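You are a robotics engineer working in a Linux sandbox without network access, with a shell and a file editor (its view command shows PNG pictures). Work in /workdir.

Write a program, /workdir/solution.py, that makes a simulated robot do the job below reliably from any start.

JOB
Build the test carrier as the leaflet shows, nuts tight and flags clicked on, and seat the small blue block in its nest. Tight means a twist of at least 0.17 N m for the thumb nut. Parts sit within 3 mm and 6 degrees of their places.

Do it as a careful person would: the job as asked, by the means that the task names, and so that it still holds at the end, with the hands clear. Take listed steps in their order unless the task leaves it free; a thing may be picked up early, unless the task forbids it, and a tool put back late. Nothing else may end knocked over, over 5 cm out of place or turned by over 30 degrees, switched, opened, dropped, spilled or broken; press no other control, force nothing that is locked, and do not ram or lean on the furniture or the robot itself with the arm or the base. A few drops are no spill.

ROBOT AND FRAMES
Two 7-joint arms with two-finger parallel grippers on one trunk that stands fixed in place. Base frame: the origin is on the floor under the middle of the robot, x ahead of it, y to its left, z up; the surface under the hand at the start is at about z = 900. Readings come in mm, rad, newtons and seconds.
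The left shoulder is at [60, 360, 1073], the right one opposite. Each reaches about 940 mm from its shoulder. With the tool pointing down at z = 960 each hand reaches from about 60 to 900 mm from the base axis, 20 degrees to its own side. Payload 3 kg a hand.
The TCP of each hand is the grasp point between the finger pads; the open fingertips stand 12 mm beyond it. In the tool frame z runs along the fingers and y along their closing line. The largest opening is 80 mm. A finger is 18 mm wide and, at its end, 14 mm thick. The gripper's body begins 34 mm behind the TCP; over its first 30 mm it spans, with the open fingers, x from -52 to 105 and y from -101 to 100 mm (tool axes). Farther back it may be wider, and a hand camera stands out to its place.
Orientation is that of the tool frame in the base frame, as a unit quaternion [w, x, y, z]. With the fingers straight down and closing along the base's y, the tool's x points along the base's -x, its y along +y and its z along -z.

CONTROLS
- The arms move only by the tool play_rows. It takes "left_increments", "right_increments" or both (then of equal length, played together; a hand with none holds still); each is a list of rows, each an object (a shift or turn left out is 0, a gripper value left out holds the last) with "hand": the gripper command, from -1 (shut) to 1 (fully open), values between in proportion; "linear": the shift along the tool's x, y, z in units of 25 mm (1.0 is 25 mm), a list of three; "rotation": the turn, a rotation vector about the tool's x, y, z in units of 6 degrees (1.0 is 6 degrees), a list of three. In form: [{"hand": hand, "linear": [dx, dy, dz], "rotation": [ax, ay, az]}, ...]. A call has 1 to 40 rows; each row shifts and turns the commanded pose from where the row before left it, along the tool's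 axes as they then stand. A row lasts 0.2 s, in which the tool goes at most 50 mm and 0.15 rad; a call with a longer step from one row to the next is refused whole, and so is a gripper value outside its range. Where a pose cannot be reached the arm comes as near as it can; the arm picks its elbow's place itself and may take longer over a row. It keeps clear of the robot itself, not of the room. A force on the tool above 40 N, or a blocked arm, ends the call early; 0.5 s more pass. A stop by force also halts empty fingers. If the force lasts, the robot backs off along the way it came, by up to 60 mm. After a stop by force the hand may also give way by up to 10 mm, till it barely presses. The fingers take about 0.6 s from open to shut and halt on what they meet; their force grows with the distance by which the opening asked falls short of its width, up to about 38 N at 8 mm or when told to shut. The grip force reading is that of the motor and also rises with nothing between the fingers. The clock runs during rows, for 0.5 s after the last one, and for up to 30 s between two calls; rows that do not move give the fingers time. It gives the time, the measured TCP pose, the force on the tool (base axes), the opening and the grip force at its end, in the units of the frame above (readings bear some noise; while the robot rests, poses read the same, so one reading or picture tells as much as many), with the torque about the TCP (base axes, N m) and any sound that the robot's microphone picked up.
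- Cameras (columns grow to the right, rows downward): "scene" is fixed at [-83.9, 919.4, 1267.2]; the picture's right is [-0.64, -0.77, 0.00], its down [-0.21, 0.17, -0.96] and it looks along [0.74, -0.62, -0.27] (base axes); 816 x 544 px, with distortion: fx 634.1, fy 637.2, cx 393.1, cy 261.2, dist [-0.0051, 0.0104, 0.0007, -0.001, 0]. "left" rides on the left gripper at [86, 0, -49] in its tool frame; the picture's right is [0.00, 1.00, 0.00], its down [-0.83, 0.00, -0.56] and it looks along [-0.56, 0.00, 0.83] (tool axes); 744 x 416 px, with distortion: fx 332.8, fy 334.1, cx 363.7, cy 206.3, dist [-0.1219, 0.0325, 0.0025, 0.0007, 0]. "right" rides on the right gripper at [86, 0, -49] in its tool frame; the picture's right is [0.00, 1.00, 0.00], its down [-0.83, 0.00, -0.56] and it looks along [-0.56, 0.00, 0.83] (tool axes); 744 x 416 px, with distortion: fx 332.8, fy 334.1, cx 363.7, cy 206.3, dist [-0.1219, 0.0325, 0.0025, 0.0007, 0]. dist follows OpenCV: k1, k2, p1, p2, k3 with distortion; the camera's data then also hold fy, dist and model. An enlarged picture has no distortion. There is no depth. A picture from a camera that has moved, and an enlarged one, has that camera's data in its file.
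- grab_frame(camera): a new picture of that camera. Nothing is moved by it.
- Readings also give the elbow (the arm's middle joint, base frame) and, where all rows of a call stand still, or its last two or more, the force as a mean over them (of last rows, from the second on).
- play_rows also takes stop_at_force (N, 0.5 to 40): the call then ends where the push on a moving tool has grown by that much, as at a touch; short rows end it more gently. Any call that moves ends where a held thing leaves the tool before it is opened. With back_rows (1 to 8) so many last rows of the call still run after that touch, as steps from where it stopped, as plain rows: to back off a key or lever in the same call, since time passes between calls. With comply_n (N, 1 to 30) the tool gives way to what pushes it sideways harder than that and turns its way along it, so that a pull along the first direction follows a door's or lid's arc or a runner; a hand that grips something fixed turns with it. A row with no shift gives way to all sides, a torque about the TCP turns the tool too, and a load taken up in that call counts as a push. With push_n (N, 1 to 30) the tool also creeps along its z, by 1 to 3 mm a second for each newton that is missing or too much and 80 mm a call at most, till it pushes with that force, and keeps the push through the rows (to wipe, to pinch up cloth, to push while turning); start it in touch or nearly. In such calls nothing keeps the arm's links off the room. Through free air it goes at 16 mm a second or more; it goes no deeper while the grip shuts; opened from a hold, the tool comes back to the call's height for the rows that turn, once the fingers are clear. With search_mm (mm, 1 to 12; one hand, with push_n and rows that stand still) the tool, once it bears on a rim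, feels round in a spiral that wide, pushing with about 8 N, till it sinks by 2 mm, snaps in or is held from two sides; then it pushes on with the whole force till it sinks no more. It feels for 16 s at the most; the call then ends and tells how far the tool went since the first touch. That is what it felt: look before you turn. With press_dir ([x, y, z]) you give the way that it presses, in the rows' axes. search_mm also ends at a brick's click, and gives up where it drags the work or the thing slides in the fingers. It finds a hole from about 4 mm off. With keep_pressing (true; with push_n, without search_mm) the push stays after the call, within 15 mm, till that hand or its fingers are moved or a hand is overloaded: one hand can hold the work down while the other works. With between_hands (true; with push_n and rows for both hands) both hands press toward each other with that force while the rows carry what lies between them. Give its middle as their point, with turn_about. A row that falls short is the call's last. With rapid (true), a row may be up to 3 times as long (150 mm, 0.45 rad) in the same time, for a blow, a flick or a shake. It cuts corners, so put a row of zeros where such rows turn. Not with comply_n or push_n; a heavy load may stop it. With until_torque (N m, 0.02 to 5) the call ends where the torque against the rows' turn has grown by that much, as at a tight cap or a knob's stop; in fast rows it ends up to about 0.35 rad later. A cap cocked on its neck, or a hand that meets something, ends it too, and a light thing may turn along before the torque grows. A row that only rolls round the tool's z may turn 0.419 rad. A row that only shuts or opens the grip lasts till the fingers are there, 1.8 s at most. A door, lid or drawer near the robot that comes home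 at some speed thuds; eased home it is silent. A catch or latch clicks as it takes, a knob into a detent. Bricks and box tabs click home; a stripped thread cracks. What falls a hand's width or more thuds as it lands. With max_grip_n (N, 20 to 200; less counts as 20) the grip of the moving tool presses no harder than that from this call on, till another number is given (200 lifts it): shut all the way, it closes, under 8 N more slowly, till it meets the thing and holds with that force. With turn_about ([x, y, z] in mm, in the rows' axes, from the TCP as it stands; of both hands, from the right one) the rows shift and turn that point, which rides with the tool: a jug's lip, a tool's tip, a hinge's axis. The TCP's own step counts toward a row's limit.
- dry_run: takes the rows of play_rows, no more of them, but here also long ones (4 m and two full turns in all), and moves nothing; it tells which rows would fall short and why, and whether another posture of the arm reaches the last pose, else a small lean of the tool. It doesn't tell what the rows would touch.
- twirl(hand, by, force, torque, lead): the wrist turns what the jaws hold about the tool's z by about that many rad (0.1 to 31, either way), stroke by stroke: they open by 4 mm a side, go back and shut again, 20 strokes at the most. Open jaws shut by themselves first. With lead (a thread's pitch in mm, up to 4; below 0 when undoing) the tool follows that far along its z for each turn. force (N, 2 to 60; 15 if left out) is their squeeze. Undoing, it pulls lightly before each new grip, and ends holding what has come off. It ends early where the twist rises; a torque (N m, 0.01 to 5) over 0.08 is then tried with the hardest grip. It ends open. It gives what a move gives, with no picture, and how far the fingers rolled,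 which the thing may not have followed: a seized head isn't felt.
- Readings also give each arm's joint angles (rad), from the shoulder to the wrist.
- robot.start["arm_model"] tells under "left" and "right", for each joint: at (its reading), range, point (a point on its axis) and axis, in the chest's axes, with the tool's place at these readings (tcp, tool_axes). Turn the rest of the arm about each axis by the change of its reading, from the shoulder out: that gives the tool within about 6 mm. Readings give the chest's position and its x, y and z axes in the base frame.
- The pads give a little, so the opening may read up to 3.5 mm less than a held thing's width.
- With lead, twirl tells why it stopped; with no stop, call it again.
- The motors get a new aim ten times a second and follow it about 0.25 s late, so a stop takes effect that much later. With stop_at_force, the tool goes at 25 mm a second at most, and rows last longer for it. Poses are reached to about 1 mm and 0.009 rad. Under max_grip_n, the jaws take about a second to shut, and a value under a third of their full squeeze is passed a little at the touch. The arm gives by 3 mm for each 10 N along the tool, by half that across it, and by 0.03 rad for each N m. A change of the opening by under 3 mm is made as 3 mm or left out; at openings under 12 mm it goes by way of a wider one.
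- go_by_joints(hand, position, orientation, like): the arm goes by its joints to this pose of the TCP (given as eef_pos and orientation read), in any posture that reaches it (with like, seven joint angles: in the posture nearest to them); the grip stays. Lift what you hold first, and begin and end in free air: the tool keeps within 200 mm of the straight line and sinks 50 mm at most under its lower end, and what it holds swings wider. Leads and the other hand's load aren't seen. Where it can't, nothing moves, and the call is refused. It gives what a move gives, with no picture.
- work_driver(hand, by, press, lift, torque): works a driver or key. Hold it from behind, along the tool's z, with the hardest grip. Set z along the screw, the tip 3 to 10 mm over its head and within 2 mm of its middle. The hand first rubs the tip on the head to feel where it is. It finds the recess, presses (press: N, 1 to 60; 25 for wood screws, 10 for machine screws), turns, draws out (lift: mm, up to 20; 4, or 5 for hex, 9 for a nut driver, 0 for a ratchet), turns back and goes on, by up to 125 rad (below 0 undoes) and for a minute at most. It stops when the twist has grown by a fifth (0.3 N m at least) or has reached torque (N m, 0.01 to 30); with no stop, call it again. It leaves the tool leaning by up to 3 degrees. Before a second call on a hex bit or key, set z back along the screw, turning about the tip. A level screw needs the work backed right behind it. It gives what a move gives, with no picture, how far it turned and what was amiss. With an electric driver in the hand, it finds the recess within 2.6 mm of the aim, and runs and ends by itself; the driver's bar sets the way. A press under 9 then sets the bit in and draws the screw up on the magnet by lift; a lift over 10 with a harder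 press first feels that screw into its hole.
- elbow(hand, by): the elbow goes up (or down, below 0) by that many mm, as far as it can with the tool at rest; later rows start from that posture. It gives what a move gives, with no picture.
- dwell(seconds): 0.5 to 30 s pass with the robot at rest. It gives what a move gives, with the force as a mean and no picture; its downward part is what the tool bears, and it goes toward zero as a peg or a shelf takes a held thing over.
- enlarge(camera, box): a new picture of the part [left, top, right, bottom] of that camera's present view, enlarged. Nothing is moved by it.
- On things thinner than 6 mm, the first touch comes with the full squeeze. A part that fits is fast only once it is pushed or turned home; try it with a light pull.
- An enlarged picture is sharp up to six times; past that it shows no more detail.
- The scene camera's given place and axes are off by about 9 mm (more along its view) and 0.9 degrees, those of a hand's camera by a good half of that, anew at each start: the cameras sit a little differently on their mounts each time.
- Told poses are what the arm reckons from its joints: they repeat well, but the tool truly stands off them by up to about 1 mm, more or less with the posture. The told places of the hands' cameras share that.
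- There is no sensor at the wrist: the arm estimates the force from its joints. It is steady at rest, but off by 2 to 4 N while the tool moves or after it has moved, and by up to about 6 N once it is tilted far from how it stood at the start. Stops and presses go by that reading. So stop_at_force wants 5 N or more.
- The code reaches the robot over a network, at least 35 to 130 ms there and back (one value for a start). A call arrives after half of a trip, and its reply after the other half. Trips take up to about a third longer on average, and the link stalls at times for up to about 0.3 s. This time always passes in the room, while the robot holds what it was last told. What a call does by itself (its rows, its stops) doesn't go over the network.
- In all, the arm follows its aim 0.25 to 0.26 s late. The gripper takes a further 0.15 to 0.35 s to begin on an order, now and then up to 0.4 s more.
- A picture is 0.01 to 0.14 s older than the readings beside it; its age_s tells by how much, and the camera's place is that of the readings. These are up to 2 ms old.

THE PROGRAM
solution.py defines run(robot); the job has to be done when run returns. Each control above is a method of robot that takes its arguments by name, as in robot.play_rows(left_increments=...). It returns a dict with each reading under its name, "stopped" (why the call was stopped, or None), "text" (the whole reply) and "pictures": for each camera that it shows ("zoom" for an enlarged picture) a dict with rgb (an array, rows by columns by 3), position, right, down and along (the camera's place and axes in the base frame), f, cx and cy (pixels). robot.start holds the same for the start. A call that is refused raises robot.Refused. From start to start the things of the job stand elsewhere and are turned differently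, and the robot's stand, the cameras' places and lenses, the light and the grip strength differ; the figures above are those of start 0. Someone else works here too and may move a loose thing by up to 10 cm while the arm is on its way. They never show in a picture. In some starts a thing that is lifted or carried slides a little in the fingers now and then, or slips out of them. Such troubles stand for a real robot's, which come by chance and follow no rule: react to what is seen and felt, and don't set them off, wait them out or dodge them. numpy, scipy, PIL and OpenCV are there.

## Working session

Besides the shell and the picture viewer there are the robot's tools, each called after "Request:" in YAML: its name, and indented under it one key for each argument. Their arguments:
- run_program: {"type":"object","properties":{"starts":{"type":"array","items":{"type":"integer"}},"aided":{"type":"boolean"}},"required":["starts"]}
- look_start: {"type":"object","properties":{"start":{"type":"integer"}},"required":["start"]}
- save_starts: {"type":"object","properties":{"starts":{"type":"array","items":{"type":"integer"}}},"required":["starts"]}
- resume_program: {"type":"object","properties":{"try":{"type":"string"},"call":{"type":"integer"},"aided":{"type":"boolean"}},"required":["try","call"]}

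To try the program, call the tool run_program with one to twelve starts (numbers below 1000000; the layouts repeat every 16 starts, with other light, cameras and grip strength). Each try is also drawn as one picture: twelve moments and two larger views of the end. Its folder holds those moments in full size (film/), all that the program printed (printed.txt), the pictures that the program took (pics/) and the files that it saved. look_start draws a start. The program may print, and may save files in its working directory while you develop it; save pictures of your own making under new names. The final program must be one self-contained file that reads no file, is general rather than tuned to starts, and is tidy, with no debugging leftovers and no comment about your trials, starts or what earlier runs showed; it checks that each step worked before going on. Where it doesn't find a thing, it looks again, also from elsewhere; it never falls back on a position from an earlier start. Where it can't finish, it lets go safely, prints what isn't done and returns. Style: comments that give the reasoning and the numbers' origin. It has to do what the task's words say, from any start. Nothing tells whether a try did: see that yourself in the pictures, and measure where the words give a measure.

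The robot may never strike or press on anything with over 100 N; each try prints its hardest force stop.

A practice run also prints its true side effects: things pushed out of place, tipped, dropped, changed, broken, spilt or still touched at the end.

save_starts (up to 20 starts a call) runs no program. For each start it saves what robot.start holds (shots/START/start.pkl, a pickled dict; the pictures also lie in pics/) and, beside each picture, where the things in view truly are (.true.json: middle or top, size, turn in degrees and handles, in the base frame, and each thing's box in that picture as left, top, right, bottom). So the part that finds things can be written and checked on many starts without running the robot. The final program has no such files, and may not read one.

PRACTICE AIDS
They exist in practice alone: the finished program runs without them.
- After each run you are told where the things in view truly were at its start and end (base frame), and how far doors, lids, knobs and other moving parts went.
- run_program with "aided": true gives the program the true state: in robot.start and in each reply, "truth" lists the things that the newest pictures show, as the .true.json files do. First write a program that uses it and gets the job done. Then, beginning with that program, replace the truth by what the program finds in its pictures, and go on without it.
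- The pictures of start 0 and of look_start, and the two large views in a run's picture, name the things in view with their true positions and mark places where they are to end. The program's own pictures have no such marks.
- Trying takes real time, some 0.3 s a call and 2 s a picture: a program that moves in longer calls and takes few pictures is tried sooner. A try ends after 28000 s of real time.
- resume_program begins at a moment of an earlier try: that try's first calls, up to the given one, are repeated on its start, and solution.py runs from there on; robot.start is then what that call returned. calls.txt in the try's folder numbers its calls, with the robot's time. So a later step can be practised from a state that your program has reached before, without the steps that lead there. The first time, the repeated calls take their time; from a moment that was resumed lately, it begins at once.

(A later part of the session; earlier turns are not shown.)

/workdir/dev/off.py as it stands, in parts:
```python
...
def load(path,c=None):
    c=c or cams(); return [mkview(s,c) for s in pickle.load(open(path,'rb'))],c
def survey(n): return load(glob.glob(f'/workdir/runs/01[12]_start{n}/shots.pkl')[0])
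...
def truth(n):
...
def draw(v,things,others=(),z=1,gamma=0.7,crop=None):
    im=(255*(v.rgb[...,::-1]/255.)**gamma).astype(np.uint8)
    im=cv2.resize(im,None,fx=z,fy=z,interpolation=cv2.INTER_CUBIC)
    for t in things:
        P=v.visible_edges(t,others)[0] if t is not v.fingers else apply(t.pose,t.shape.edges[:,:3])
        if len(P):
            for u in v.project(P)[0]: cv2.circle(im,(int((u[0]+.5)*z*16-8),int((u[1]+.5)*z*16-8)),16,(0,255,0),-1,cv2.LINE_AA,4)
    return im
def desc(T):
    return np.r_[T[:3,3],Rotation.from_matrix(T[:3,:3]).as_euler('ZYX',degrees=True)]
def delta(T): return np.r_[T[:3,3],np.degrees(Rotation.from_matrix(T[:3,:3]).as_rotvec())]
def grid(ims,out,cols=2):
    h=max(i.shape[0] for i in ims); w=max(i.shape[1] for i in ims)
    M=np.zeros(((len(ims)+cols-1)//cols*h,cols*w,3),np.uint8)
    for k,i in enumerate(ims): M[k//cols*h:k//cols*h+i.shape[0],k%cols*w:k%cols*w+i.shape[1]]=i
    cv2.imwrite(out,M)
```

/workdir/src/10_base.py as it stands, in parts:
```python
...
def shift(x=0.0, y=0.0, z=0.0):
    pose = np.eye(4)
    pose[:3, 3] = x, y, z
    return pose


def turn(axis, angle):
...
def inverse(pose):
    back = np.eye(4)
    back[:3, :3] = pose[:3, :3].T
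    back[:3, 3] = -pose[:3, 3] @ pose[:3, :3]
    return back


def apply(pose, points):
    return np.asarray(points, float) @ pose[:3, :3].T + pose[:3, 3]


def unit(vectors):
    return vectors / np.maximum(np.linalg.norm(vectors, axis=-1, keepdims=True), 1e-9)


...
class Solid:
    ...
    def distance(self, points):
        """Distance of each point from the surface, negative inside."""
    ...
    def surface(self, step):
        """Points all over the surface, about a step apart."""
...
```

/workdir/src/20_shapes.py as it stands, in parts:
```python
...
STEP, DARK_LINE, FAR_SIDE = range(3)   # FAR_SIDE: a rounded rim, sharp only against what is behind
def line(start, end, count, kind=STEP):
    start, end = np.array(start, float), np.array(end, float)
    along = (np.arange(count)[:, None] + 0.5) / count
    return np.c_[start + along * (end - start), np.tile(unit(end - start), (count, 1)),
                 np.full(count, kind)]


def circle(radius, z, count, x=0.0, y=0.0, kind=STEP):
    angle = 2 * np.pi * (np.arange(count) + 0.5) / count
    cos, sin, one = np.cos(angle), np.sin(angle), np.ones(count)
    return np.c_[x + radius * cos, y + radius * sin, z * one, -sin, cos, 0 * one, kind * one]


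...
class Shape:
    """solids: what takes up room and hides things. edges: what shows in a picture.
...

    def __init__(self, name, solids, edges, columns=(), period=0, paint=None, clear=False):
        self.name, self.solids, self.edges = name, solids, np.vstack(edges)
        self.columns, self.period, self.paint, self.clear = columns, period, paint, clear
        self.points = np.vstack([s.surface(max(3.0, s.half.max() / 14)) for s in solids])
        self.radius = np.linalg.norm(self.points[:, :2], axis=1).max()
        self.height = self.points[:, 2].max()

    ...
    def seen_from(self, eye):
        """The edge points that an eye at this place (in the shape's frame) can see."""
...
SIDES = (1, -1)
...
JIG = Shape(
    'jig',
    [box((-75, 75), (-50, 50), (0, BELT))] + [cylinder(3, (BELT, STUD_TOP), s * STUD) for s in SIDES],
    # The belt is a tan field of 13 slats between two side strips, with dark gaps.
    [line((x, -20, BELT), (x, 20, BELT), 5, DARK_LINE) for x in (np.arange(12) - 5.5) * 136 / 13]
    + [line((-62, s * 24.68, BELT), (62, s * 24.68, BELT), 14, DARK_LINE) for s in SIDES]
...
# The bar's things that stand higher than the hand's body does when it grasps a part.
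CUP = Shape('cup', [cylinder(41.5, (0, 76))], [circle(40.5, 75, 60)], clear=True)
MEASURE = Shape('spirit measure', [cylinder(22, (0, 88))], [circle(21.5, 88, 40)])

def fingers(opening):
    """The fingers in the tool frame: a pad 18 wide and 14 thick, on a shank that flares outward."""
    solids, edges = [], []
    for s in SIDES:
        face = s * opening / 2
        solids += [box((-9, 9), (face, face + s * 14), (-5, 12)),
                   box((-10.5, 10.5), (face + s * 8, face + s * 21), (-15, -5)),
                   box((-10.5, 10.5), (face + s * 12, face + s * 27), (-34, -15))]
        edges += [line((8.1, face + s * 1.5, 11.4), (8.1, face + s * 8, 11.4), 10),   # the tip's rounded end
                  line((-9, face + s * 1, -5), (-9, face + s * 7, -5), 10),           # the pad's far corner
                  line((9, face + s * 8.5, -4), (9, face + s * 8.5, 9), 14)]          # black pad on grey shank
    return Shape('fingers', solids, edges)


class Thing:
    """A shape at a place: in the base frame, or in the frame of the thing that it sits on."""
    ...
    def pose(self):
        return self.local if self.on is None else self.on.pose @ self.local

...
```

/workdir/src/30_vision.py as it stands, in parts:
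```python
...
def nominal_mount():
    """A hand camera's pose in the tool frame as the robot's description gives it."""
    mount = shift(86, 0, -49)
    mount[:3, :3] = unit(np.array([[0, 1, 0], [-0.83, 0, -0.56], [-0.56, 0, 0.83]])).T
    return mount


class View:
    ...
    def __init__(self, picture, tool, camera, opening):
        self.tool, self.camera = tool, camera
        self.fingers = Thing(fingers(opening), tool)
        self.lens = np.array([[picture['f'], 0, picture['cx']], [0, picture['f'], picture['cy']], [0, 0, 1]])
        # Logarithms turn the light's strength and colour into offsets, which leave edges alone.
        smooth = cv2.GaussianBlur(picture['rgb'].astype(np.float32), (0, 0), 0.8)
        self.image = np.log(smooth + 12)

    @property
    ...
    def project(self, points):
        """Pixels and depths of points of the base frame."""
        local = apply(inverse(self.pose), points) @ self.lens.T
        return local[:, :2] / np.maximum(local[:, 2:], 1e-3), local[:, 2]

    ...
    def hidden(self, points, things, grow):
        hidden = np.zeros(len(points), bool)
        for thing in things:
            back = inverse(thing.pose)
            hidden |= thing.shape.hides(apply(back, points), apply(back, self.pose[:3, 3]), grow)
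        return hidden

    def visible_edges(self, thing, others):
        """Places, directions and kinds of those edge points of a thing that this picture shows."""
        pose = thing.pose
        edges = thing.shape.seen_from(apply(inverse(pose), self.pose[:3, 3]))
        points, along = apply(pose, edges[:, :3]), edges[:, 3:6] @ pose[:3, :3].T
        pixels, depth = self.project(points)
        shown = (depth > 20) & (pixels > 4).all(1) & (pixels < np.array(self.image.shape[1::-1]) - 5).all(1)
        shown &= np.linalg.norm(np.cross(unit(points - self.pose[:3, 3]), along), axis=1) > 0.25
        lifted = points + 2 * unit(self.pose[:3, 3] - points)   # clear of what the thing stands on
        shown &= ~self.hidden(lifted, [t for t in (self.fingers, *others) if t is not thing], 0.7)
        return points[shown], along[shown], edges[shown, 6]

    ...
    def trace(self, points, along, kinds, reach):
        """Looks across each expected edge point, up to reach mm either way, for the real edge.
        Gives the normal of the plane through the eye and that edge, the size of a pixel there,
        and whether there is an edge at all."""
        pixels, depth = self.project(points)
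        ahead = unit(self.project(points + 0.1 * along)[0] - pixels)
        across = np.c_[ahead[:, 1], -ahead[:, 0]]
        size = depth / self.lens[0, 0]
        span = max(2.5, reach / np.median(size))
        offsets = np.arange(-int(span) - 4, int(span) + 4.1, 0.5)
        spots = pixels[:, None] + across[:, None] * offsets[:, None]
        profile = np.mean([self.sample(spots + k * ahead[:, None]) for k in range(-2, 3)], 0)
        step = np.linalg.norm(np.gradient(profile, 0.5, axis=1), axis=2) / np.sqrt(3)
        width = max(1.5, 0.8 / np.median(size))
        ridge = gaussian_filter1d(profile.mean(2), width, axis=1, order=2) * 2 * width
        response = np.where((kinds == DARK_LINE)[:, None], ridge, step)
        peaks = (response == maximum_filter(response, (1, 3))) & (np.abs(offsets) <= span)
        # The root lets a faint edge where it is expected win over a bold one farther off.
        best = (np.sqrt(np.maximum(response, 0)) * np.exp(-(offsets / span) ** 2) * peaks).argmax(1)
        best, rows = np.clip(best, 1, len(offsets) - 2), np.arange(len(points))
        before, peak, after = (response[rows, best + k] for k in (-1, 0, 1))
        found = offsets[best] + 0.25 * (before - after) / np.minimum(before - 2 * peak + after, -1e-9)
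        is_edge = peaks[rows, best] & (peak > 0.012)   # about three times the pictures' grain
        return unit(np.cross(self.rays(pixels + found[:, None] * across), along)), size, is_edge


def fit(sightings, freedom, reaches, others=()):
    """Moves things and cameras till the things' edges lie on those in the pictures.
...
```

View /workdir/pics/f.png

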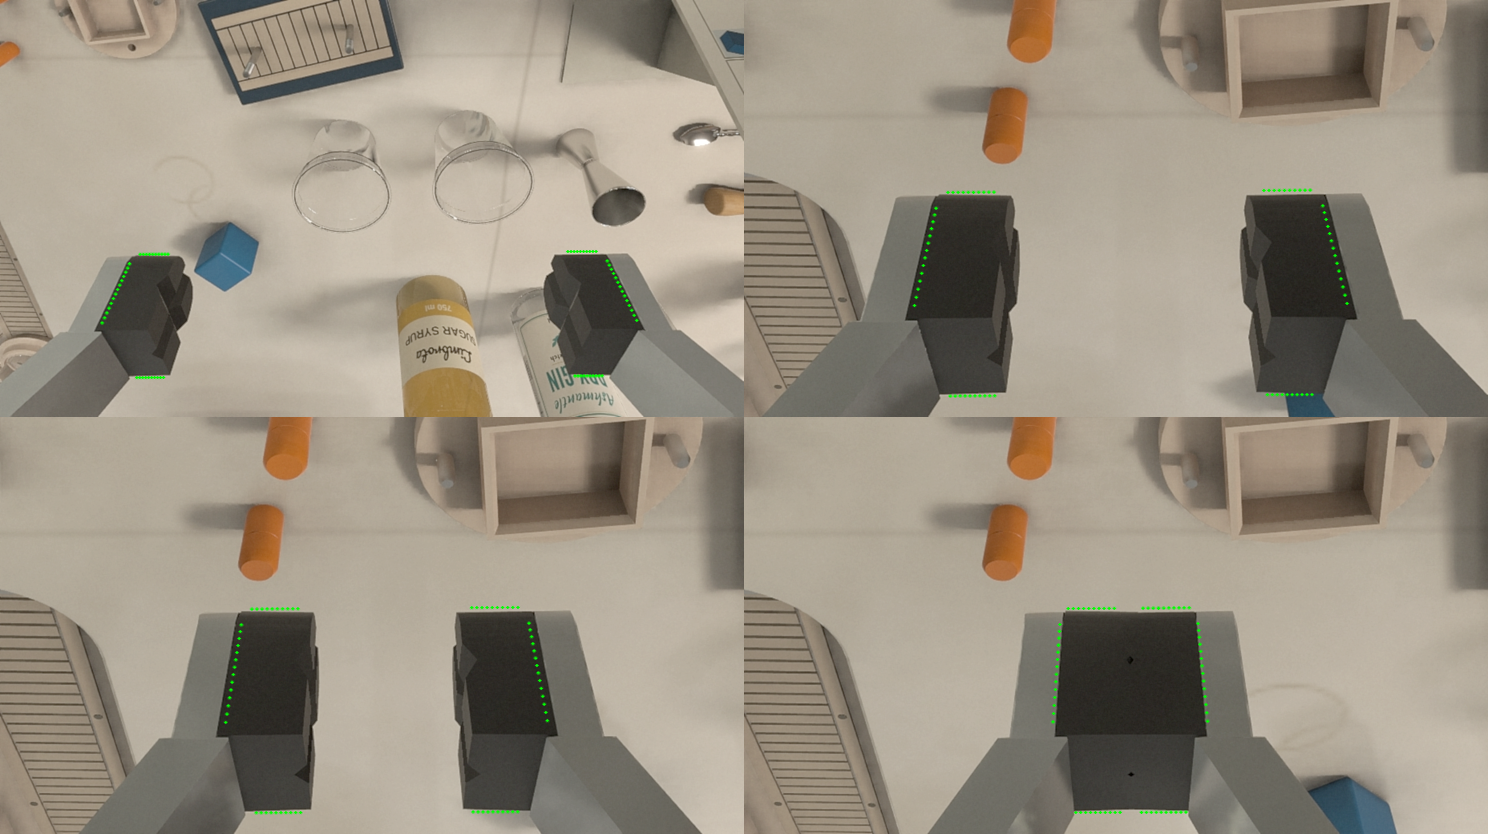

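```bash
cd /workdir; python3 - <<'E'
import re
s=open('src/20_shapes.py').read()
a=s.index("        edges += [line((8.1"); b=s.index("    return Shape('fingers'")
s=s[:a]+'''        # Three borders of the black pad: its rounded tip, its far corner and its seam with the shank.
        # They run so that the pad is on their left as the camera sees them.
        for start, end in (((7.83, 1.5, 11), (7.83, 8, 11)), ((-8.5, 7, -4.94), (-8.5, 1, -4.94)),
                           ((8.45, 9.4, 9), (8.45, 9.4, -4))):
            edges.append(line(*[(x, face + s * y, z) for x, y, z in (start, end)[::s]], 12))
'''+s[b:]
s=s.replace("solids += [box((-9, 9), (face, face + s * 14), (-5, 12)),","solids += [box((-8.7, 8.7), (face, face + s * 14), (-5, 12)),")
open('src/20_shapes.py','w').write(s)
s=open('src/30_vision.py').read()
s=s.replace('''        # Logarithms turn the light's strength and colour into offsets, which leave edges alone.
        smooth = cv2.GaussianBlur(picture['rgb'].astype(np.float32), (0, 0), 0.8)
        self.image = np.log(smooth + 12)
''','''        self.image = cv2.GaussianBlur(picture['rgb'].astype(np.float32), (0, 0), 0.8) + 12   # never black
''')
s=s.replace('''        step = np.linalg.norm(np.gradient''','''        profile /= profile.mean((1, 2), keepdims=True)   # contrast counts, not the light's strength
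        step = np.linalg.norm(np.gradient''')
s=s.replace('''        lifted = points + 2 * unit(self.pose[:3, 3] - points)   # clear of what the thing stands on
''','''        lifted = points + 2 * unit(self.pose[:3, 3] - points)   # clear of what the thing stands on
''')
s+='''def find_fingers(views):
    """Corrects a camera's place on its mount by where it sees the hand's own fingers."""
    view = views[0]
    brightest = cv2.GaussianBlur(np.max([v.image.mean(2) for v in views], 0), (0, 0), 1.5)
    edges = view.fingers.shape.edges
    mount = view.camera.local
    inward = 1.2 * unit(np.cross(edges[:, :3] - mount[:3, 3], edges[:, 3:6]))
    errors = np.stack(np.meshgrid(*[np.arange(-15, 15.1, 1.25)] * 3), -1).reshape(-1, 1, 3)   # 3 sigma of the mount
    shades = []
    for side in SIDES:
        local = (apply(inverse(mount), edges[:, :3] + side * inward) - errors) @ view.lens.T
        pixels = (local[..., :2] / local[..., 2:]).astype(np.float32)
        shades.append(np.log(cv2.remap(brightest, pixels[..., 0], pixels[..., 1], cv2.INTER_LINEAR,
                                       borderMode=cv2.BORDER_REPLICATE)))
    view.camera.local = mount @ shift(*errors[np.clip(shades[1] - shades[0], -0.5, 0.5).mean(1).argmax(), 0])
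    return fit([(v, v.fingers) for v in views], {view.camera: (3, 3, 3, 0.3, 0.3, 0.3)}, (2, 1, 0.6))


class Overhead:
    """Several views laid over one another as seen from straight above. For a chosen height, what
    lies at that height falls on the same spot in all of them, and everything else is smeared."""
    CELL = 2   # mm

    def __init__(self, views, x, y, others):
        self.views, self.others, self.layers = views, others, {}
        self.corner = np.array([x[0], y[0]])
        self.size = int((x[1] - x[0]) / self.CELL), int((y[1] - y[0]) / self.CELL)
        self.cells = np.stack(np.meshgrid(*map(np.arange, self.size)), -1) * self.CELL + self.corner
        self.sources = [self.source(view) for view in views]

    def source(self, view):
        """The picture's logarithm, balanced to the pale counter, and where it shows the counter."""
        height, width = view.image.shape[:2]
        pixels = np.stack(np.meshgrid(np.arange(2, width, 4), np.arange(2, height, 4)), -1)
        rays, eye = view.rays(pixels.reshape(-1, 2)), view.pose[:3, 3]
        floor = eye + rays * (COUNTER + 10 - eye[2]) / np.minimum(rays[:, 2:], -1e-3)
        free = ~view.hidden(floor, [view.fingers], 3) & ~view.hidden(floor, self.others, 1)
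        free = cv2.resize(free.reshape(pixels.shape[:2]).astype(np.float32), (width, height))
        image = np.log(view.image)
        flat = image[::4, ::4].reshape(-1, 3)
        return image - np.median(flat[flat.sum(1) > np.median(flat.sum(1))], 0), free

    def layer(self, z):
        """At height z: the edges (their doubled direction as a complex number, so that light on
        dark counts like dark on light), the mean colour, and how many views show each cell."""
        if z not in self.layers:
            edges, colour, count = 0, 0, 0
            fine = (self.size[0] * self.CELL, self.size[1] * self.CELL)
            first = self.corner - (self.CELL - 1) / 2
            for view, (image, free) in zip(self.views, self.sources):
                plane = view.lens @ (inverse(view.pose) @ shift(*first, z))[:3, [0, 1, 3]]
                flags = cv2.INTER_LINEAR | cv2.WARP_INVERSE_MAP
                flat = cv2.warpPerspective(image, plane, fine, flags=flags, borderMode=cv2.BORDER_REPLICATE)
                shown = self.coarse(cv2.warpPerspective(free, plane, fine, flags=flags)) > 0.99
                dx, dy = (cv2.Sobel(flat, -1, *order, scale=1 / 8) for order in ((1, 0), (0, 1)))
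                xx, yy, xy = (self.coarse(product).mean(2) for product in (dx * dx, dy * dy, dx * dy))
                # A step of 1.5 % per mm counts half: less is grain or a soft shadow.
                edges = edges + shown * (yy - xx - 2j * xy) / (xx + yy + 0.015 ** 2)
                colour = colour + shown[..., None] * self.coarse(flat)
                count = count + shown
            self.layers[z] = edges / np.maximum(count, 1), colour / np.maximum(count, 1)[..., None], count
        return self.layers[z]

    def coarse(self, image):
        return cv2.resize(image, self.size, interpolation=cv2.INTER_AREA)

    def gather(self, image, points, weights):
        """For each cell, the weighted sum of the image at these offsets from it."""
        reach = int(np.abs(points).max() / self.CELL) + 2
        kernel = np.zeros((2 * reach + 1,) * 2, np.float32)
        column, row = (points / self.CELL + reach).T
        for up, right in itertools.product((0, 1), repeat=2):
            share = np.abs(1 - up - row % 1) * np.abs(1 - right - column % 1)
            np.add.at(kernel, (row.astype(int) + up, column.astype(int) + right), weights * share)
        return cv2.filter2D(image.astype(np.float32), -1, kernel, borderType=cv2.BORDER_CONSTANT)

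    def edge_score(self, shape, stance):
        """How well the shape's level edges, as seen from above, match at each cell: up to 1."""
        edges = shape.seen_from(apply(inverse(stance), (0.1, 0.1, 1e5)))
        points, along = apply(stance, edges[:, :3]), edges[:, 3:6] @ stance[:3, :3].T
        level = np.abs(along[:, 2]) < 0.01
        points, doubled = points[level], (along[level, 0] + 1j * along[level, 1]) ** 2
        heights, score = np.round(points[:, 2]), 0
        for z in np.unique(heights):
            field, here = self.layer(z)[0], heights == z
            score = score + self.gather(field.real, points[here, :2], doubled[here].real)
            score = score + self.gather(field.imag, points[here, :2], doubled[here].imag)
        return score / len(points)

    def paint_score(self, shape, stance):
        """How much more of the shape's colour there is in its place than round about: up to 1."""
        points = apply(stance, shape.points)
        red, green, blue = np.moveaxis(self.layer(np.round(points[:, 2].mean()))[1], -1, 0)
        paint = np.clip(PAINTS[shape.paint](red - green, green - blue, (red + green + blue) / 3), 0, 1)
        inner = points[:, :2] * 0.7
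        outer = points[:, :2] + unit(points[:, :2]) * (8 + shape.height / 2)
        outer = outer[shape.solids[0].distance(apply(inverse(stance), np.c_[outer, points[:, 2]])) > 6]
        return self.gather(paint, inner, 1 / len(inner)) - self.gather(paint, outer, 1 / len(outer))

    def candidates(self, shape, stance, count, yaws=None):
        """The likeliest poses of a shape that stands like stance, each with its score."""
        if yaws is None:   # steps that move the shape's far points by less than two cells
            yaws = np.arange(0, shape.period, min(10, 200 / shape.radius)) if shape.period else [0]
        best, best_yaw = np.full(self.size[::-1], -9.0), np.zeros(self.size[::-1])
        for yaw in yaws:
            turned = turn('z', yaw) @ stance
            score = self.edge_score(shape, turned)
            if shape.paint:
                score = (score + self.paint_score(shape, turned)) / 2
            best_yaw[score > best] = yaw
            best = np.maximum(best, score)
        rows, columns = np.nonzero((best == maximum_filter(best, 9)) & (best > 0.1))
        order = np.argsort(-best[rows, columns])[:count]
        return [(shift(*self.cells[r, c]) @ turn('z', best_yaw[r, c]) @ stance, best[r, c])
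                for r, c in zip(rows[order], columns[order])]


# How surely a colour is a part's, from the logarithms of red over green, green over blue and the
# brightness, all against the counter's. The limits lie midway between the parts' colours.
PAINTS = {
    'orange': lambda rg, gb, light: np.minimum((rg - 0.25) / 0.15, (gb - 0.2) / 0.2),
    'brass': lambda rg, gb, light: np.minimum((0.4 - rg) / 0.1, (gb - 0.2) / 0.25),
    'blue': lambda rg, gb, light: (-rg - 0.35) / 0.25,
    'black': lambda rg, gb, light: np.minimum((-light - 0.4) / 0.4, (0.45 - np.hypot(rg, gb)) / 0.2),
}


'''
open('src/30_vision.py','w').write(s)
E
cat > dev/t2.py <<'E'
exec(open('/workdir/dev/off.py').read())
out={}
for n in range(16):
    V,c=survey(n); t0=time.time(); J={}
    line_=''
    for h in c:
        vs=[v for v in V if v.hand==h and v.tag=='survey']
        q=find_fingers(vs)
        O=Overhead(vs,(320,900),(-150,400),[])
        cand=O.candidates(JIG,shift(z=COUNTER),2)
        j=Thing(JIG,cand[0][0]); J[h]=j
        q1=fit([(v,j) for v in vs],{j:(5,5,0,0,0,3)},(4,3))
        S=[(v,t) for v in vs for t in (j,v.fingers)]
        q2=fit(S,{j:(5,5,.5,0,0,3),c[h]:(3,3,3,.6,.6,.6)},(4,2.5,1.5,1))
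        print(n,h[0],'%.2f %.2f %.2f'%(q,q1,q2),'sc %.2f %.2f'%(cand[0][1],cand[1][1]),desc(j.pose)[:4],delta(inverse(nominal_mount())@c[h].local))
    old={h:c[h].local.copy() for h in c}
    j=J['left']; S=[(v,t) for v in V if v.tag=='survey' for t in (j,v.fingers)]
    q=fit(S,{j:(5,5,.5,0,0,3),**{c[h]:(3,3,3,.6,.6,.6) for h in c}},(3,2,1))
    print('   joint %.2f'%q,desc(j.pose)[:4],[desc(t.pose)[[0,1,3]] for t in truth(n) if t.shape is JIG][0],*[delta(inverse(old[h])@c[h].local)[3:] for h in c],round(time.time()-t0,1))
    out[n]={h:c[h].local for h in c}
pickle.dump(out,open('dev/cals.pkl','wb'))
E
python3 dev/t2.py
```

```text
0 l 0.99 0.94 1.00 sc 0.80 0.25 [685.47 219.94 899.99 104.18] [-0.48 -6.33 -2.94 -0.53 -0.48  0.42]
0 r 0.99 1.00 1.00 sc 0.78 0.63 [684.6  218.69 899.76 104.05] [ 4.3   1.09 -4.94  0.05 -0.15 -0.14]
   joint 1.00 [685.01 219.18 899.65 104.1 ] [684. 220. -76.] [ 0.09 -0.13  0.01] [-0.03  0.02  0.02] 1.8
1 l 1.00 0.86 0.98 sc 0.81 0.47 [640.2   48.93 899.66  90.03] [ -3.25  -1.17 -11.22  -0.61   0.19  -0.03]
1 r 1.00 1.00 1.00 sc 0.76 0.44 [637.85  47.36 899.89  89.7 ] [ 5.8   5.21  4.52 -0.11  0.2  -0.18]
   joint 0.99 [638.56  47.85 899.72  89.85] [638.  48.  90.] [ 0.25 -0.19  0.02] [-0.1   0.04  0.01] 1.6
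2 l 1.00 0.97 0.99 sc 0.81 0.55 [533.93  50.29 899.23  79.16] [-3.23 -1.16 -3.5  -0.45 -0.03  0.08]
2 r 1.00 0.99 1.00 sc 0.74 0.63 [538.02  49.71 899.56  79.03] [ -0.08  -3.28 -10.68  -1.01  -0.17   0.56]
   joint 0.99 [536.31  50.25 899.12  79.12] [ 534.   51. -101.] [-0.41  0.02 -0.03] [ 0.28  0.06 -0.04] 1.7
3 l 1.00 0.85 0.94 sc 0.77 0.50 [531.42  10.07 899.09  90.12] [ 3.19 -0.61  2.48 -0.36 -0.02 -0.05]
3 r 1.00 0.95 1.00 sc 0.77 0.65 [532.59   9.91 900.66  90.05] [ 2.31 -0.26 -1.81 -0.98  0.25  0.37]
   joint 0.97 [532.22   9.9  899.74  90.08] [530.  10. -90.] [-0.14 -0.05 -0.04] [ 0.08 -0.05 -0.03] 1.6
4 l 0.99 0.93 0.99 sc 0.83 0.66 [604.63 190.26 899.31  92.21] [ 0.74 -3.31 -8.24  0.25 -0.01  0.23]
4 r 1.00 0.67 1.00 sc 0.65 0.58 [607.91 189.56 899.27  92.06] [ 0.07  0.04 -2.92 -1.22 -0.06  0.07]
   joint 0.99 [606.07 190.28 898.97  92.19] [604. 191. -88.] [-0.18  0.01 -0.01] [ 0.26  0.09 -0.05] 1.6
5 l 1.00 0.98 1.00 sc 0.87 0.60 [571.39  52.56 899.33  83.85] [-0.61  3.97 13.91 -0.17 -0.07  0.03]
5 r 1.00 0.92 1.00 sc 0.79 0.55 [574.28  51.69 899.47  83.71] [-4.61  1.59  1.91 -0.88 -0.24  0.34]
   joint 1.00 [572.42  52.48 899.29  83.83] [571.  53. -96.] [-0.17  0.01 -0.02] [ 0.28  0.13 -0.06] 1.7
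6 l 1.00 1.00 1.00 sc 0.84 0.37 [592.49  74.92 899.51  74.77] [ 1.77 -3.66 -1.94  0.1   0.1   0.37]
6 r 1.00 1.00 1.00 sc 0.72 0.64 [592.19  75.16 900.12  74.81] [-0.85 -0.69  4.34 -0.18 -0.1   0.33]
   joint 1.00 [592.5   74.99 899.53  74.78] [ 594.   76. -105.] [-0.    0.01  0.  ] [-0.02 -0.07 -0.01] 1.7
7 l 1.00 0.77 1.00 sc 0.83 0.44 [610.78 163.37 899.17 170.34] [ 2.23 -0.86  3.1  -0.54 -0.41  0.16]
7 r 1.00 0.97 0.99 sc 0.78 0.70 [611.56 162.23 900.09 170.54] [ 2.13  5.6  -2.51 -0.45 -0.12 -0.3 ]
   joint 0.99 [610.58 163.07 899.05 170.35] [611. 164. 170.] [ 0.04 -0.05 -0.01] [0.22 0.04 0.  ] 1.7
8 l 1.00 0.99 1.00 sc 0.79 0.27 [617.25 201.83 900.45  96.62] [ 2.08 -0.96  5.54  0.01  0.01  0.26]
8 r 1.00 1.00 1.00 sc 0.71 0.58 [620.8  200.05 899.84  96.24] [ 1.89  2.17  6.27 -0.64 -0.5   0.52]
   joint 1.00 [617.9  201.24 900.52  96.47] [618. 201. -84.] [-0.12 -0.1  -0.01] [ 0.32  0.24 -0.09] 1.7
9 l 1.00 0.86 1.00 sc 0.85 0.30 [474.92  47.63 899.11  86.78] [ 2.27 -6.54  2.71 -0.56 -0.11 -0.17]
9 r 1.00 0.90 0.95 sc 0.76 0.35 [473.2   49.56 900.02  87.05] [-0.73  1.01 -0.02 -0.07  0.03 -0.34]
   joint 0.98 [476.43  48.12 898.37  86.78] [475.  48.  87.] [-0.2   0.14 -0.04] [-0.23 -0.41  0.21] 1.6
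10 l 1.00 0.90 1.00 sc 0.82 0.52 [672.85  73.95 899.63  86.46] [ 1.83  1.87  0.84 -0.48 -0.48 -0.41]
10 r 1.00 0.99 1.00 sc 0.74 0.45 [672.81  73.03 899.93  86.53] [ 3.17 -1.01 -4.52 -0.18  0.42  0.14]
   joint 1.00 [672.51  73.47 899.61  86.49] [672.  73.  86.] [ 0.05 -0.08  0.01] [ 0.06  0.04 -0.02] 1.7
11 l 1.00 0.97 1.00 sc 0.88 0.30 [531.54 175.12 899.51  89.09] [ 4.94  4.25 10.16 -0.5   0.01  0.03]
11 r 1.00 0.98 1.00 sc 0.77 0.65 [528.86 175.54 900.57  89.05] [ 2.93 -0.42  4.28 -0.34  0.2   0.42]
   joint 1.00 [530.91 175.23 899.6   88.99] [531. 176. -91.] [0.11 0.02 0.01] [-0.23 -0.14  0.04] 1.7
12 l 1.00 0.95 1.00 sc 0.84 0.60 [576.61  77.9  899.46  86.48] [ 4.99 -4.04  3.09 -0.29  0.27 -0.09]
12 r 1.00 0.92 1.00 sc 0.70 0.46 [575.99  79.31 899.95  86.67] [-3.38  0.99 -8.42 -0.81  0.06  0.01]
   joint 1.00 [576.83  78.54 899.21  86.59] [576.  80. -93.] [-0.03  0.12 -0.  ] [-0.11 -0.16 -0.02] 1.7
13 l 1.00 0.99 1.00 sc 0.84 0.45 [550.09  83.29 900.21  12.34] [0.3  2.4  5.63 0.32 0.25 0.27]
13 r 1.00 0.99 1.00 sc 0.82 0.26 [551.62  82.67 900.28  12.38] [ 2.76  0.87 -3.28 -0.33 -0.41  0.03]
   joint 1.00 [550.62  83.03 900.46  12.35] [551.  84.  12.] [-0.1  -0.05 -0.02] [ 0.14  0.07 -0.02] 1.7
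14 l 1.00 0.96 0.98 sc 0.85 0.51 [474.26 139.07 899.62  79.6 ] [ 1.2   3.6  11.37 -0.47  0.32  0.1 ]
14 r 1.00 1.00 1.00 sc 0.75 0.65 [470.05 140.63 900.02  79.71] [-1.61  0.33  6.27  0.21  0.09 -0.11]
   joint 0.88 [476.99 138.83 899.67  79.5 ] [ 474.  139. -100.] [-0.48 -0.05  0.01] [ 0.31 -0.08  0.07] 1.7
15 l 1.00 0.64 1.00 sc 0.81 0.70 [623.31  31.2  900.38  80.36] [ 3.57  1.04  6.42 -1.09 -0.36 -0.5 ]
15 r 1.00 0.99 1.00 sc 0.80 0.34 [625.59  30.33 900.33  80.38] [ 2.87 -0.53  8.3  -0.59 -0.67 -0.2 ]
   joint 1.00 [624.27  31.14 900.57  80.4 ] [ 623.   32. -100.] [-0.16  0.   -0.03] [ 0.18  0.15 -0.03] 1.7
```

```bash
cd /workdir; cat > dev/t3.py <<'E'
exec(open('/workdir/dev/off.py').read())
C=pickle.load(open('dev/cals.pkl','rb'))
LF={1:(611,484,-85),3:(534,439,-86),4:(590,594,-85),5:(571,476,-83),6:(577,464,-88),7:(570,537,-83),8:(615,643,-84),9:(477,461,-84),10:(629,528,-90),11:(524,604,-84),12:(586,516,-87),13:(539,502,-87),14:(467,558,-84),15:(624,427,-87)}
def rect(v,F,u,w,k=1.5):
    a,b=np.meshgrid(np.arange(u[0],u[1],1/k),np.arange(w[1],w[0],-1/k))
    uv=v.project(apply(F,np.c_[a.ravel(),b.ravel(),0*a.ravel()]))[0].astype(np.float32).reshape(*a.shape,2)
    return cv2.remap(v.rgb[...,::-1].copy(),uv[...,0],uv[...,1],cv2.INTER_CUBIC)
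if __name__=='__main__':
    n=15; V,c=survey(n)
    for h in c: c[h].local=C[n][h]
    L=shift(*LF[n][:2],900)@turn('z',LF[n][2])
    F=L@shift(0,-96,0)@turn('x',62)
    ims=[rect(V[i],F,(-240,240),(-30,330)) for i in (0,6)]+[rect(V[i],L,(0,480),(-180,180)) for i in (4,7)]
    grid(ims,'pics/f.png')
E
python3 dev/t3.py
```

```text
(no output)
```

View /workdir/pics/f.png

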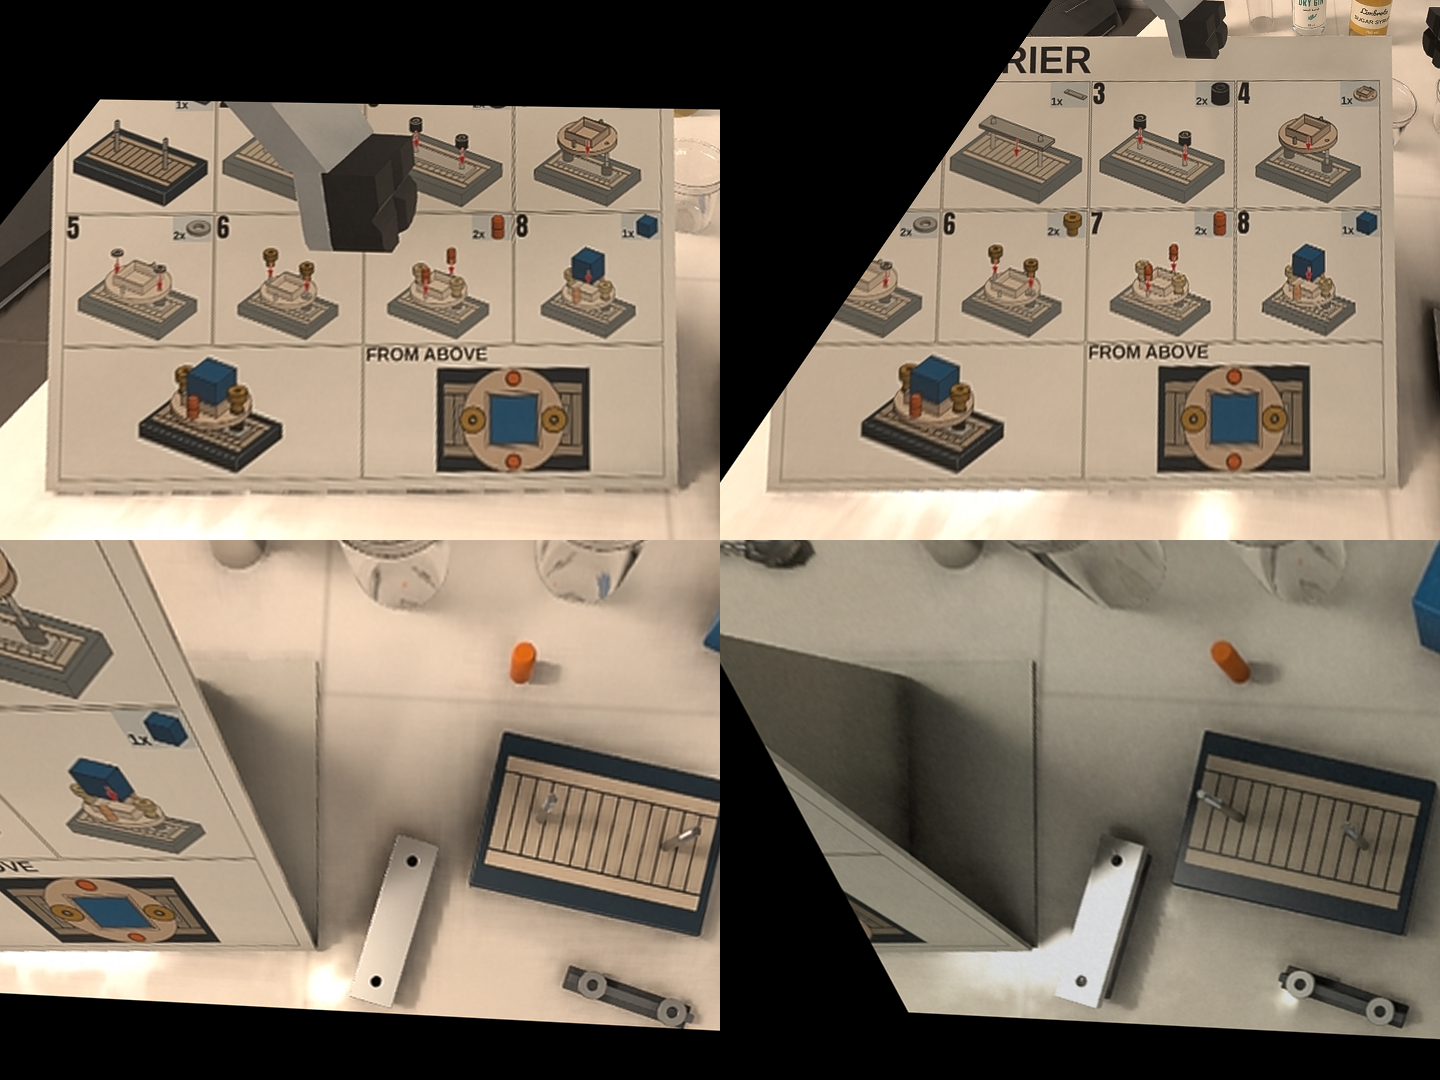

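```bash
cd /workdir; python3 - <<'E'
s=open('src/20_shapes.py').read()
s=s.replace('''

def fingers(opening):''','''

def leaflet():
    """A board of 420 x 300 that leans back at 62 degrees on a thin foot, printed with a grid."""
    face = shift(y=-94) @ turn('x', 62)
    marks = [line((-200, v, 0), (200, v, 0), 40, DARK_LINE) for v in (9, 98, 187)]
    marks += [line((u, 100, 0), (u, 272, 0), 14, DARK_LINE) for u in (-201, -100.5, 0, 100.5, 201)]
    marks += [line((s * 210, 10, 0), (s * 210, 295, 0), 30) for s in SIDES]
    marks = np.vstack(marks)
    marks[:, :3], marks[:, 3:6] = apply(face, marks[:, :3]), marks[:, 3:6] @ face[:3, :3].T
    foot = [line((s * 210, -85, 2), (s * 210, 95, 2), 30) for s in SIDES]
    solids = [box((-210, 210), (0, 300), (-4, 0), face), box((-210, 210), (-94, 97), (0, 2)),
              box((-128, 128), (0, 90), (0, 150))]
    return Shape('leaflet', solids, [marks] + foot, step=6)


LEAFLET = leaflet()


def fingers(opening):''')
s=s.replace("period=0, paint=None, clear=False):","period=0, paint=None, clear=False, step=3):")
s=s.replace("s.surface(max(3.0, s.half.max() / 14))","s.surface(step)")
s=s.replace("[circle(40.5, 75, 60)], clear=True)","[circle(40.5, 75, 60)], clear=True, step=5)")
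open('src/20_shapes.py','w').write(s)
E
cat > dev/t4.py <<'E'
exec(open('/workdir/dev/t3.py').read().split("if __name__")[0])
for n in range(16):
    V,c=survey(n); V=V[:8]
    for h in c: c[h].local=C[n][h]
    t0=time.time()
    O=Overhead(V,(300,1050),(-450,850),[])
    cand=O.candidates(LEAFLET,shift(z=900),3,np.arange(-110,-69,1.5)); t1=time.time()
    for P,sc in cand[:2]:
        t=Thing(LEAFLET,P); q=fit([(v,t) for v in V],{t:(8,8,0,0,0,2)},(8,5,3,2))
        print(n,'%.2f %.2f'%(sc,q),desc(P)[[0,1,3]],desc(t.pose)[[0,1,3]],LF.get(n),round(t1-t0,1))
        if n==15 and P is cand[0][0]: grid([draw(v,[t]) for v in (V[0],V[2],V[4],V[6])],'pics/f.png')
E
python3 dev/t4.py
```

```text
0 0.47 0.71 [630. 652. -86.] [629.57 651.75 -86.51] None 3.0
0 0.35 0.26 [636. 576. -86.] [634.3  574.16 -86.5 ] None 3.0
1 0.57 0.61 [612.  480.  -84.5] [609.93 480.93 -84.77] (611, 484, -85) 3.1
1 0.43 0.42 [604.  550.  -84.5] [603.51 550.06 -84.58] (611, 484, -85) 3.1
2 0.53 0.67 [540. 498. -86.] [539.51 499.76 -85.48] None 3.0
2 0.43 0.40 [542. 476. -86.] [541.11 475.9  -85.6 ] None 3.0
3 0.51 0.53 [534. 436. -86.] [534.26 438.57 -85.75] (534, 439, -86) 3.2
3 0.42 0.29 [472. 432. -89.] [471.25 432.62 -88.12] (534, 439, -86) 3.2
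4 0.54 0.68 [592.  592.  -84.5] [590.6  591.84 -84.73] (590, 594, -85) 3.6
4 0.44 0.35 [590.  614.  -84.5] [588.73 611.98 -84.69] (590, 594, -85) 3.6
5 0.56 0.71 [570.  476.  -81.5] [569.68 476.35 -82.28] (571, 476, -83) 3.5
5 0.45 0.39 [566.  504.  -81.5] [566.17 502.18 -82.33] (571, 476, -83) 3.5
6 0.56 0.63 [576.  462.  -87.5] [575.98 462.9  -88.09] (577, 464, -88) 3.4
6 0.39 0.33 [578. 402. -89.] [577.74 402.4  -88.2 ] (577, 464, -88) 3.4
7 0.57 0.62 [570. 532. -83.] [568.11 532.88 -83.03] (570, 537, -83) 3.2
7 0.45 0.41 [568. 550. -83.] [566.76 546.23 -82.75] (570, 537, -83) 3.2
8 0.47 0.69 [616.  640.  -84.5] [613.84 641.05 -84.41] (615, 643, -84) 3.3
8 0.36 0.18 [568.  204.  -90.5] [565.49 202.07 -89.95] (615, 643, -84) 3.3
9 0.56 0.58 [478.  458.  -84.5] [476.75 459.82 -83.98] (477, 461, -84) 3.3
9 0.46 0.32 [480.  430.  -84.5] [480.25 426.18 -84.03] (477, 461, -84) 3.3
10 0.60 0.64 [628. 524. -89.] [627.65 525.74 -89.52] (629, 528, -90) 3.2
10 0.47 0.36 [628. 560. -89.] [627.4  560.35 -89.35] (629, 528, -90) 3.2
11 0.47 0.66 [522.  602.  -84.5] [521.97 600.99 -84.4 ] (524, 604, -84) 3.1
11 0.34 0.39 [526.  574.  -84.5] [524.31 573.74 -84.18] (524, 604, -84) 3.1
12 0.55 0.66 [586. 512. -86.] [585.69 514.6  -86.52] (586, 516, -87) 3.2
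12 0.45 0.34 [584. 540. -86.] [583.97 538.36 -86.72] (586, 516, -87) 3.2
13 0.55 0.63 [538. 500. -86.] [537.76 500.75 -86.32] (539, 502, -87) 3.2
13 0.45 0.43 [540. 476. -86.] [539.15 475.84 -86.49] (539, 502, -87) 3.2
14 0.48 0.56 [466. 558. -83.] [467.36 555.82 -83.81] (467, 558, -84) 3.3
14 0.39 0.33 [464. 576. -83.] [463.01 575.9  -82.96] (467, 558, -84) 3.3
15 0.59 0.68 [624. 424. -86.] [624.03 425.3  -86.71] (624, 427, -87) 3.3
15 0.47 0.43 [620. 498. -86.] [619.86 495.67 -86.72] (624, 427, -87) 3.3
```

```bash
cd /workdir; cat > dev/t5.py <<'E'
exec(open('/workdir/dev/t3.py').read().split("if __name__")[0])
E=LEAFLET.edges; groups=np.repeat(np.arange(12),[40]*3+[14]*5+[30]*4)
res={g:[] for g in range(12)}
for n in LF:
    V,c=survey(n); V=V[:8]
    for h in c: c[h].local=C[n][h]
    t=Thing(LEAFLET,shift(*LF[n][:2],900)@turn('z',LF[n][2])); fit([(v,t) for v in V],{t:(0,0,0,0,0,.4)},(5,3,2))
    for v in V:
        P,T,K=v.visible_edges(t,[])
        if len(P)<5: continue
        N,size,ok=v.trace(P,T,K,4); m=((P-v.pose[:3,3])*N).sum(1)
        L=apply(inverse(t.pose),P); g=groups[np.linalg.norm(L[:,None]-E[None,:,:3],axis=2).argmin(1)]
        for k in range(12):
            s=(g==k)&ok
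            if s.any(): res[k].append(np.c_[N[s]@t.pose[:3,:3],-m[s]])
for k in range(12):
    if not res[k]: continue
    R=np.vstack(res[k]); w=np.ones(len(R))
    for it in range(10):
        d=np.linalg.solve((R[:,:3].T*w)@R[:,:3]+np.eye(3)*.5,(R[:,:3].T*w)@R[:,3]); e=R[:,:3]@d-R[:,3]; w=1/(1+(e/1.)**2)**2
    print(k,len(R),E[groups==k,:3].mean(0),'move by',d,np.median(abs(e)).round(2))
E
python3 dev/t5.py
```

```text
0 1347 [  0.   -89.77   7.95] move by [ 0.   -1.76  1.14] 1.32
1 1258 [  0.   -47.99  86.53] move by [-0.   -0.83 -0.47] 0.73
2 920 [  0.    -6.21 165.11] move by [-0.    0.84 -2.17] 0.53
3 21 [-201.     -6.68  164.23] move by [ 1.16  1.23 -0.65] 0.37
4 112 [-100.5    -6.68  164.23] move by [ 0.98  0.71 -0.38] 0.61
5 259 [  0.    -6.68 164.23] move by [ 1.    0.35 -0.19] 0.69
6 413 [100.5   -6.68 164.23] move by [ 1.18  0.33 -0.18] 0.59
7 641 [201.    -6.68 164.23] move by [ 0.5   0.27 -0.14] 0.56
8 1487 [210.   -22.41 134.65] move by [ 0.59  0.13 -0.07] 0.63
9 119 [-210.    -22.41  134.65] move by [ 0.59 -0.42  0.22] 0.87
10 2222 [210.   5.   2.] move by [1.27 0.   1.21] 0.76
```

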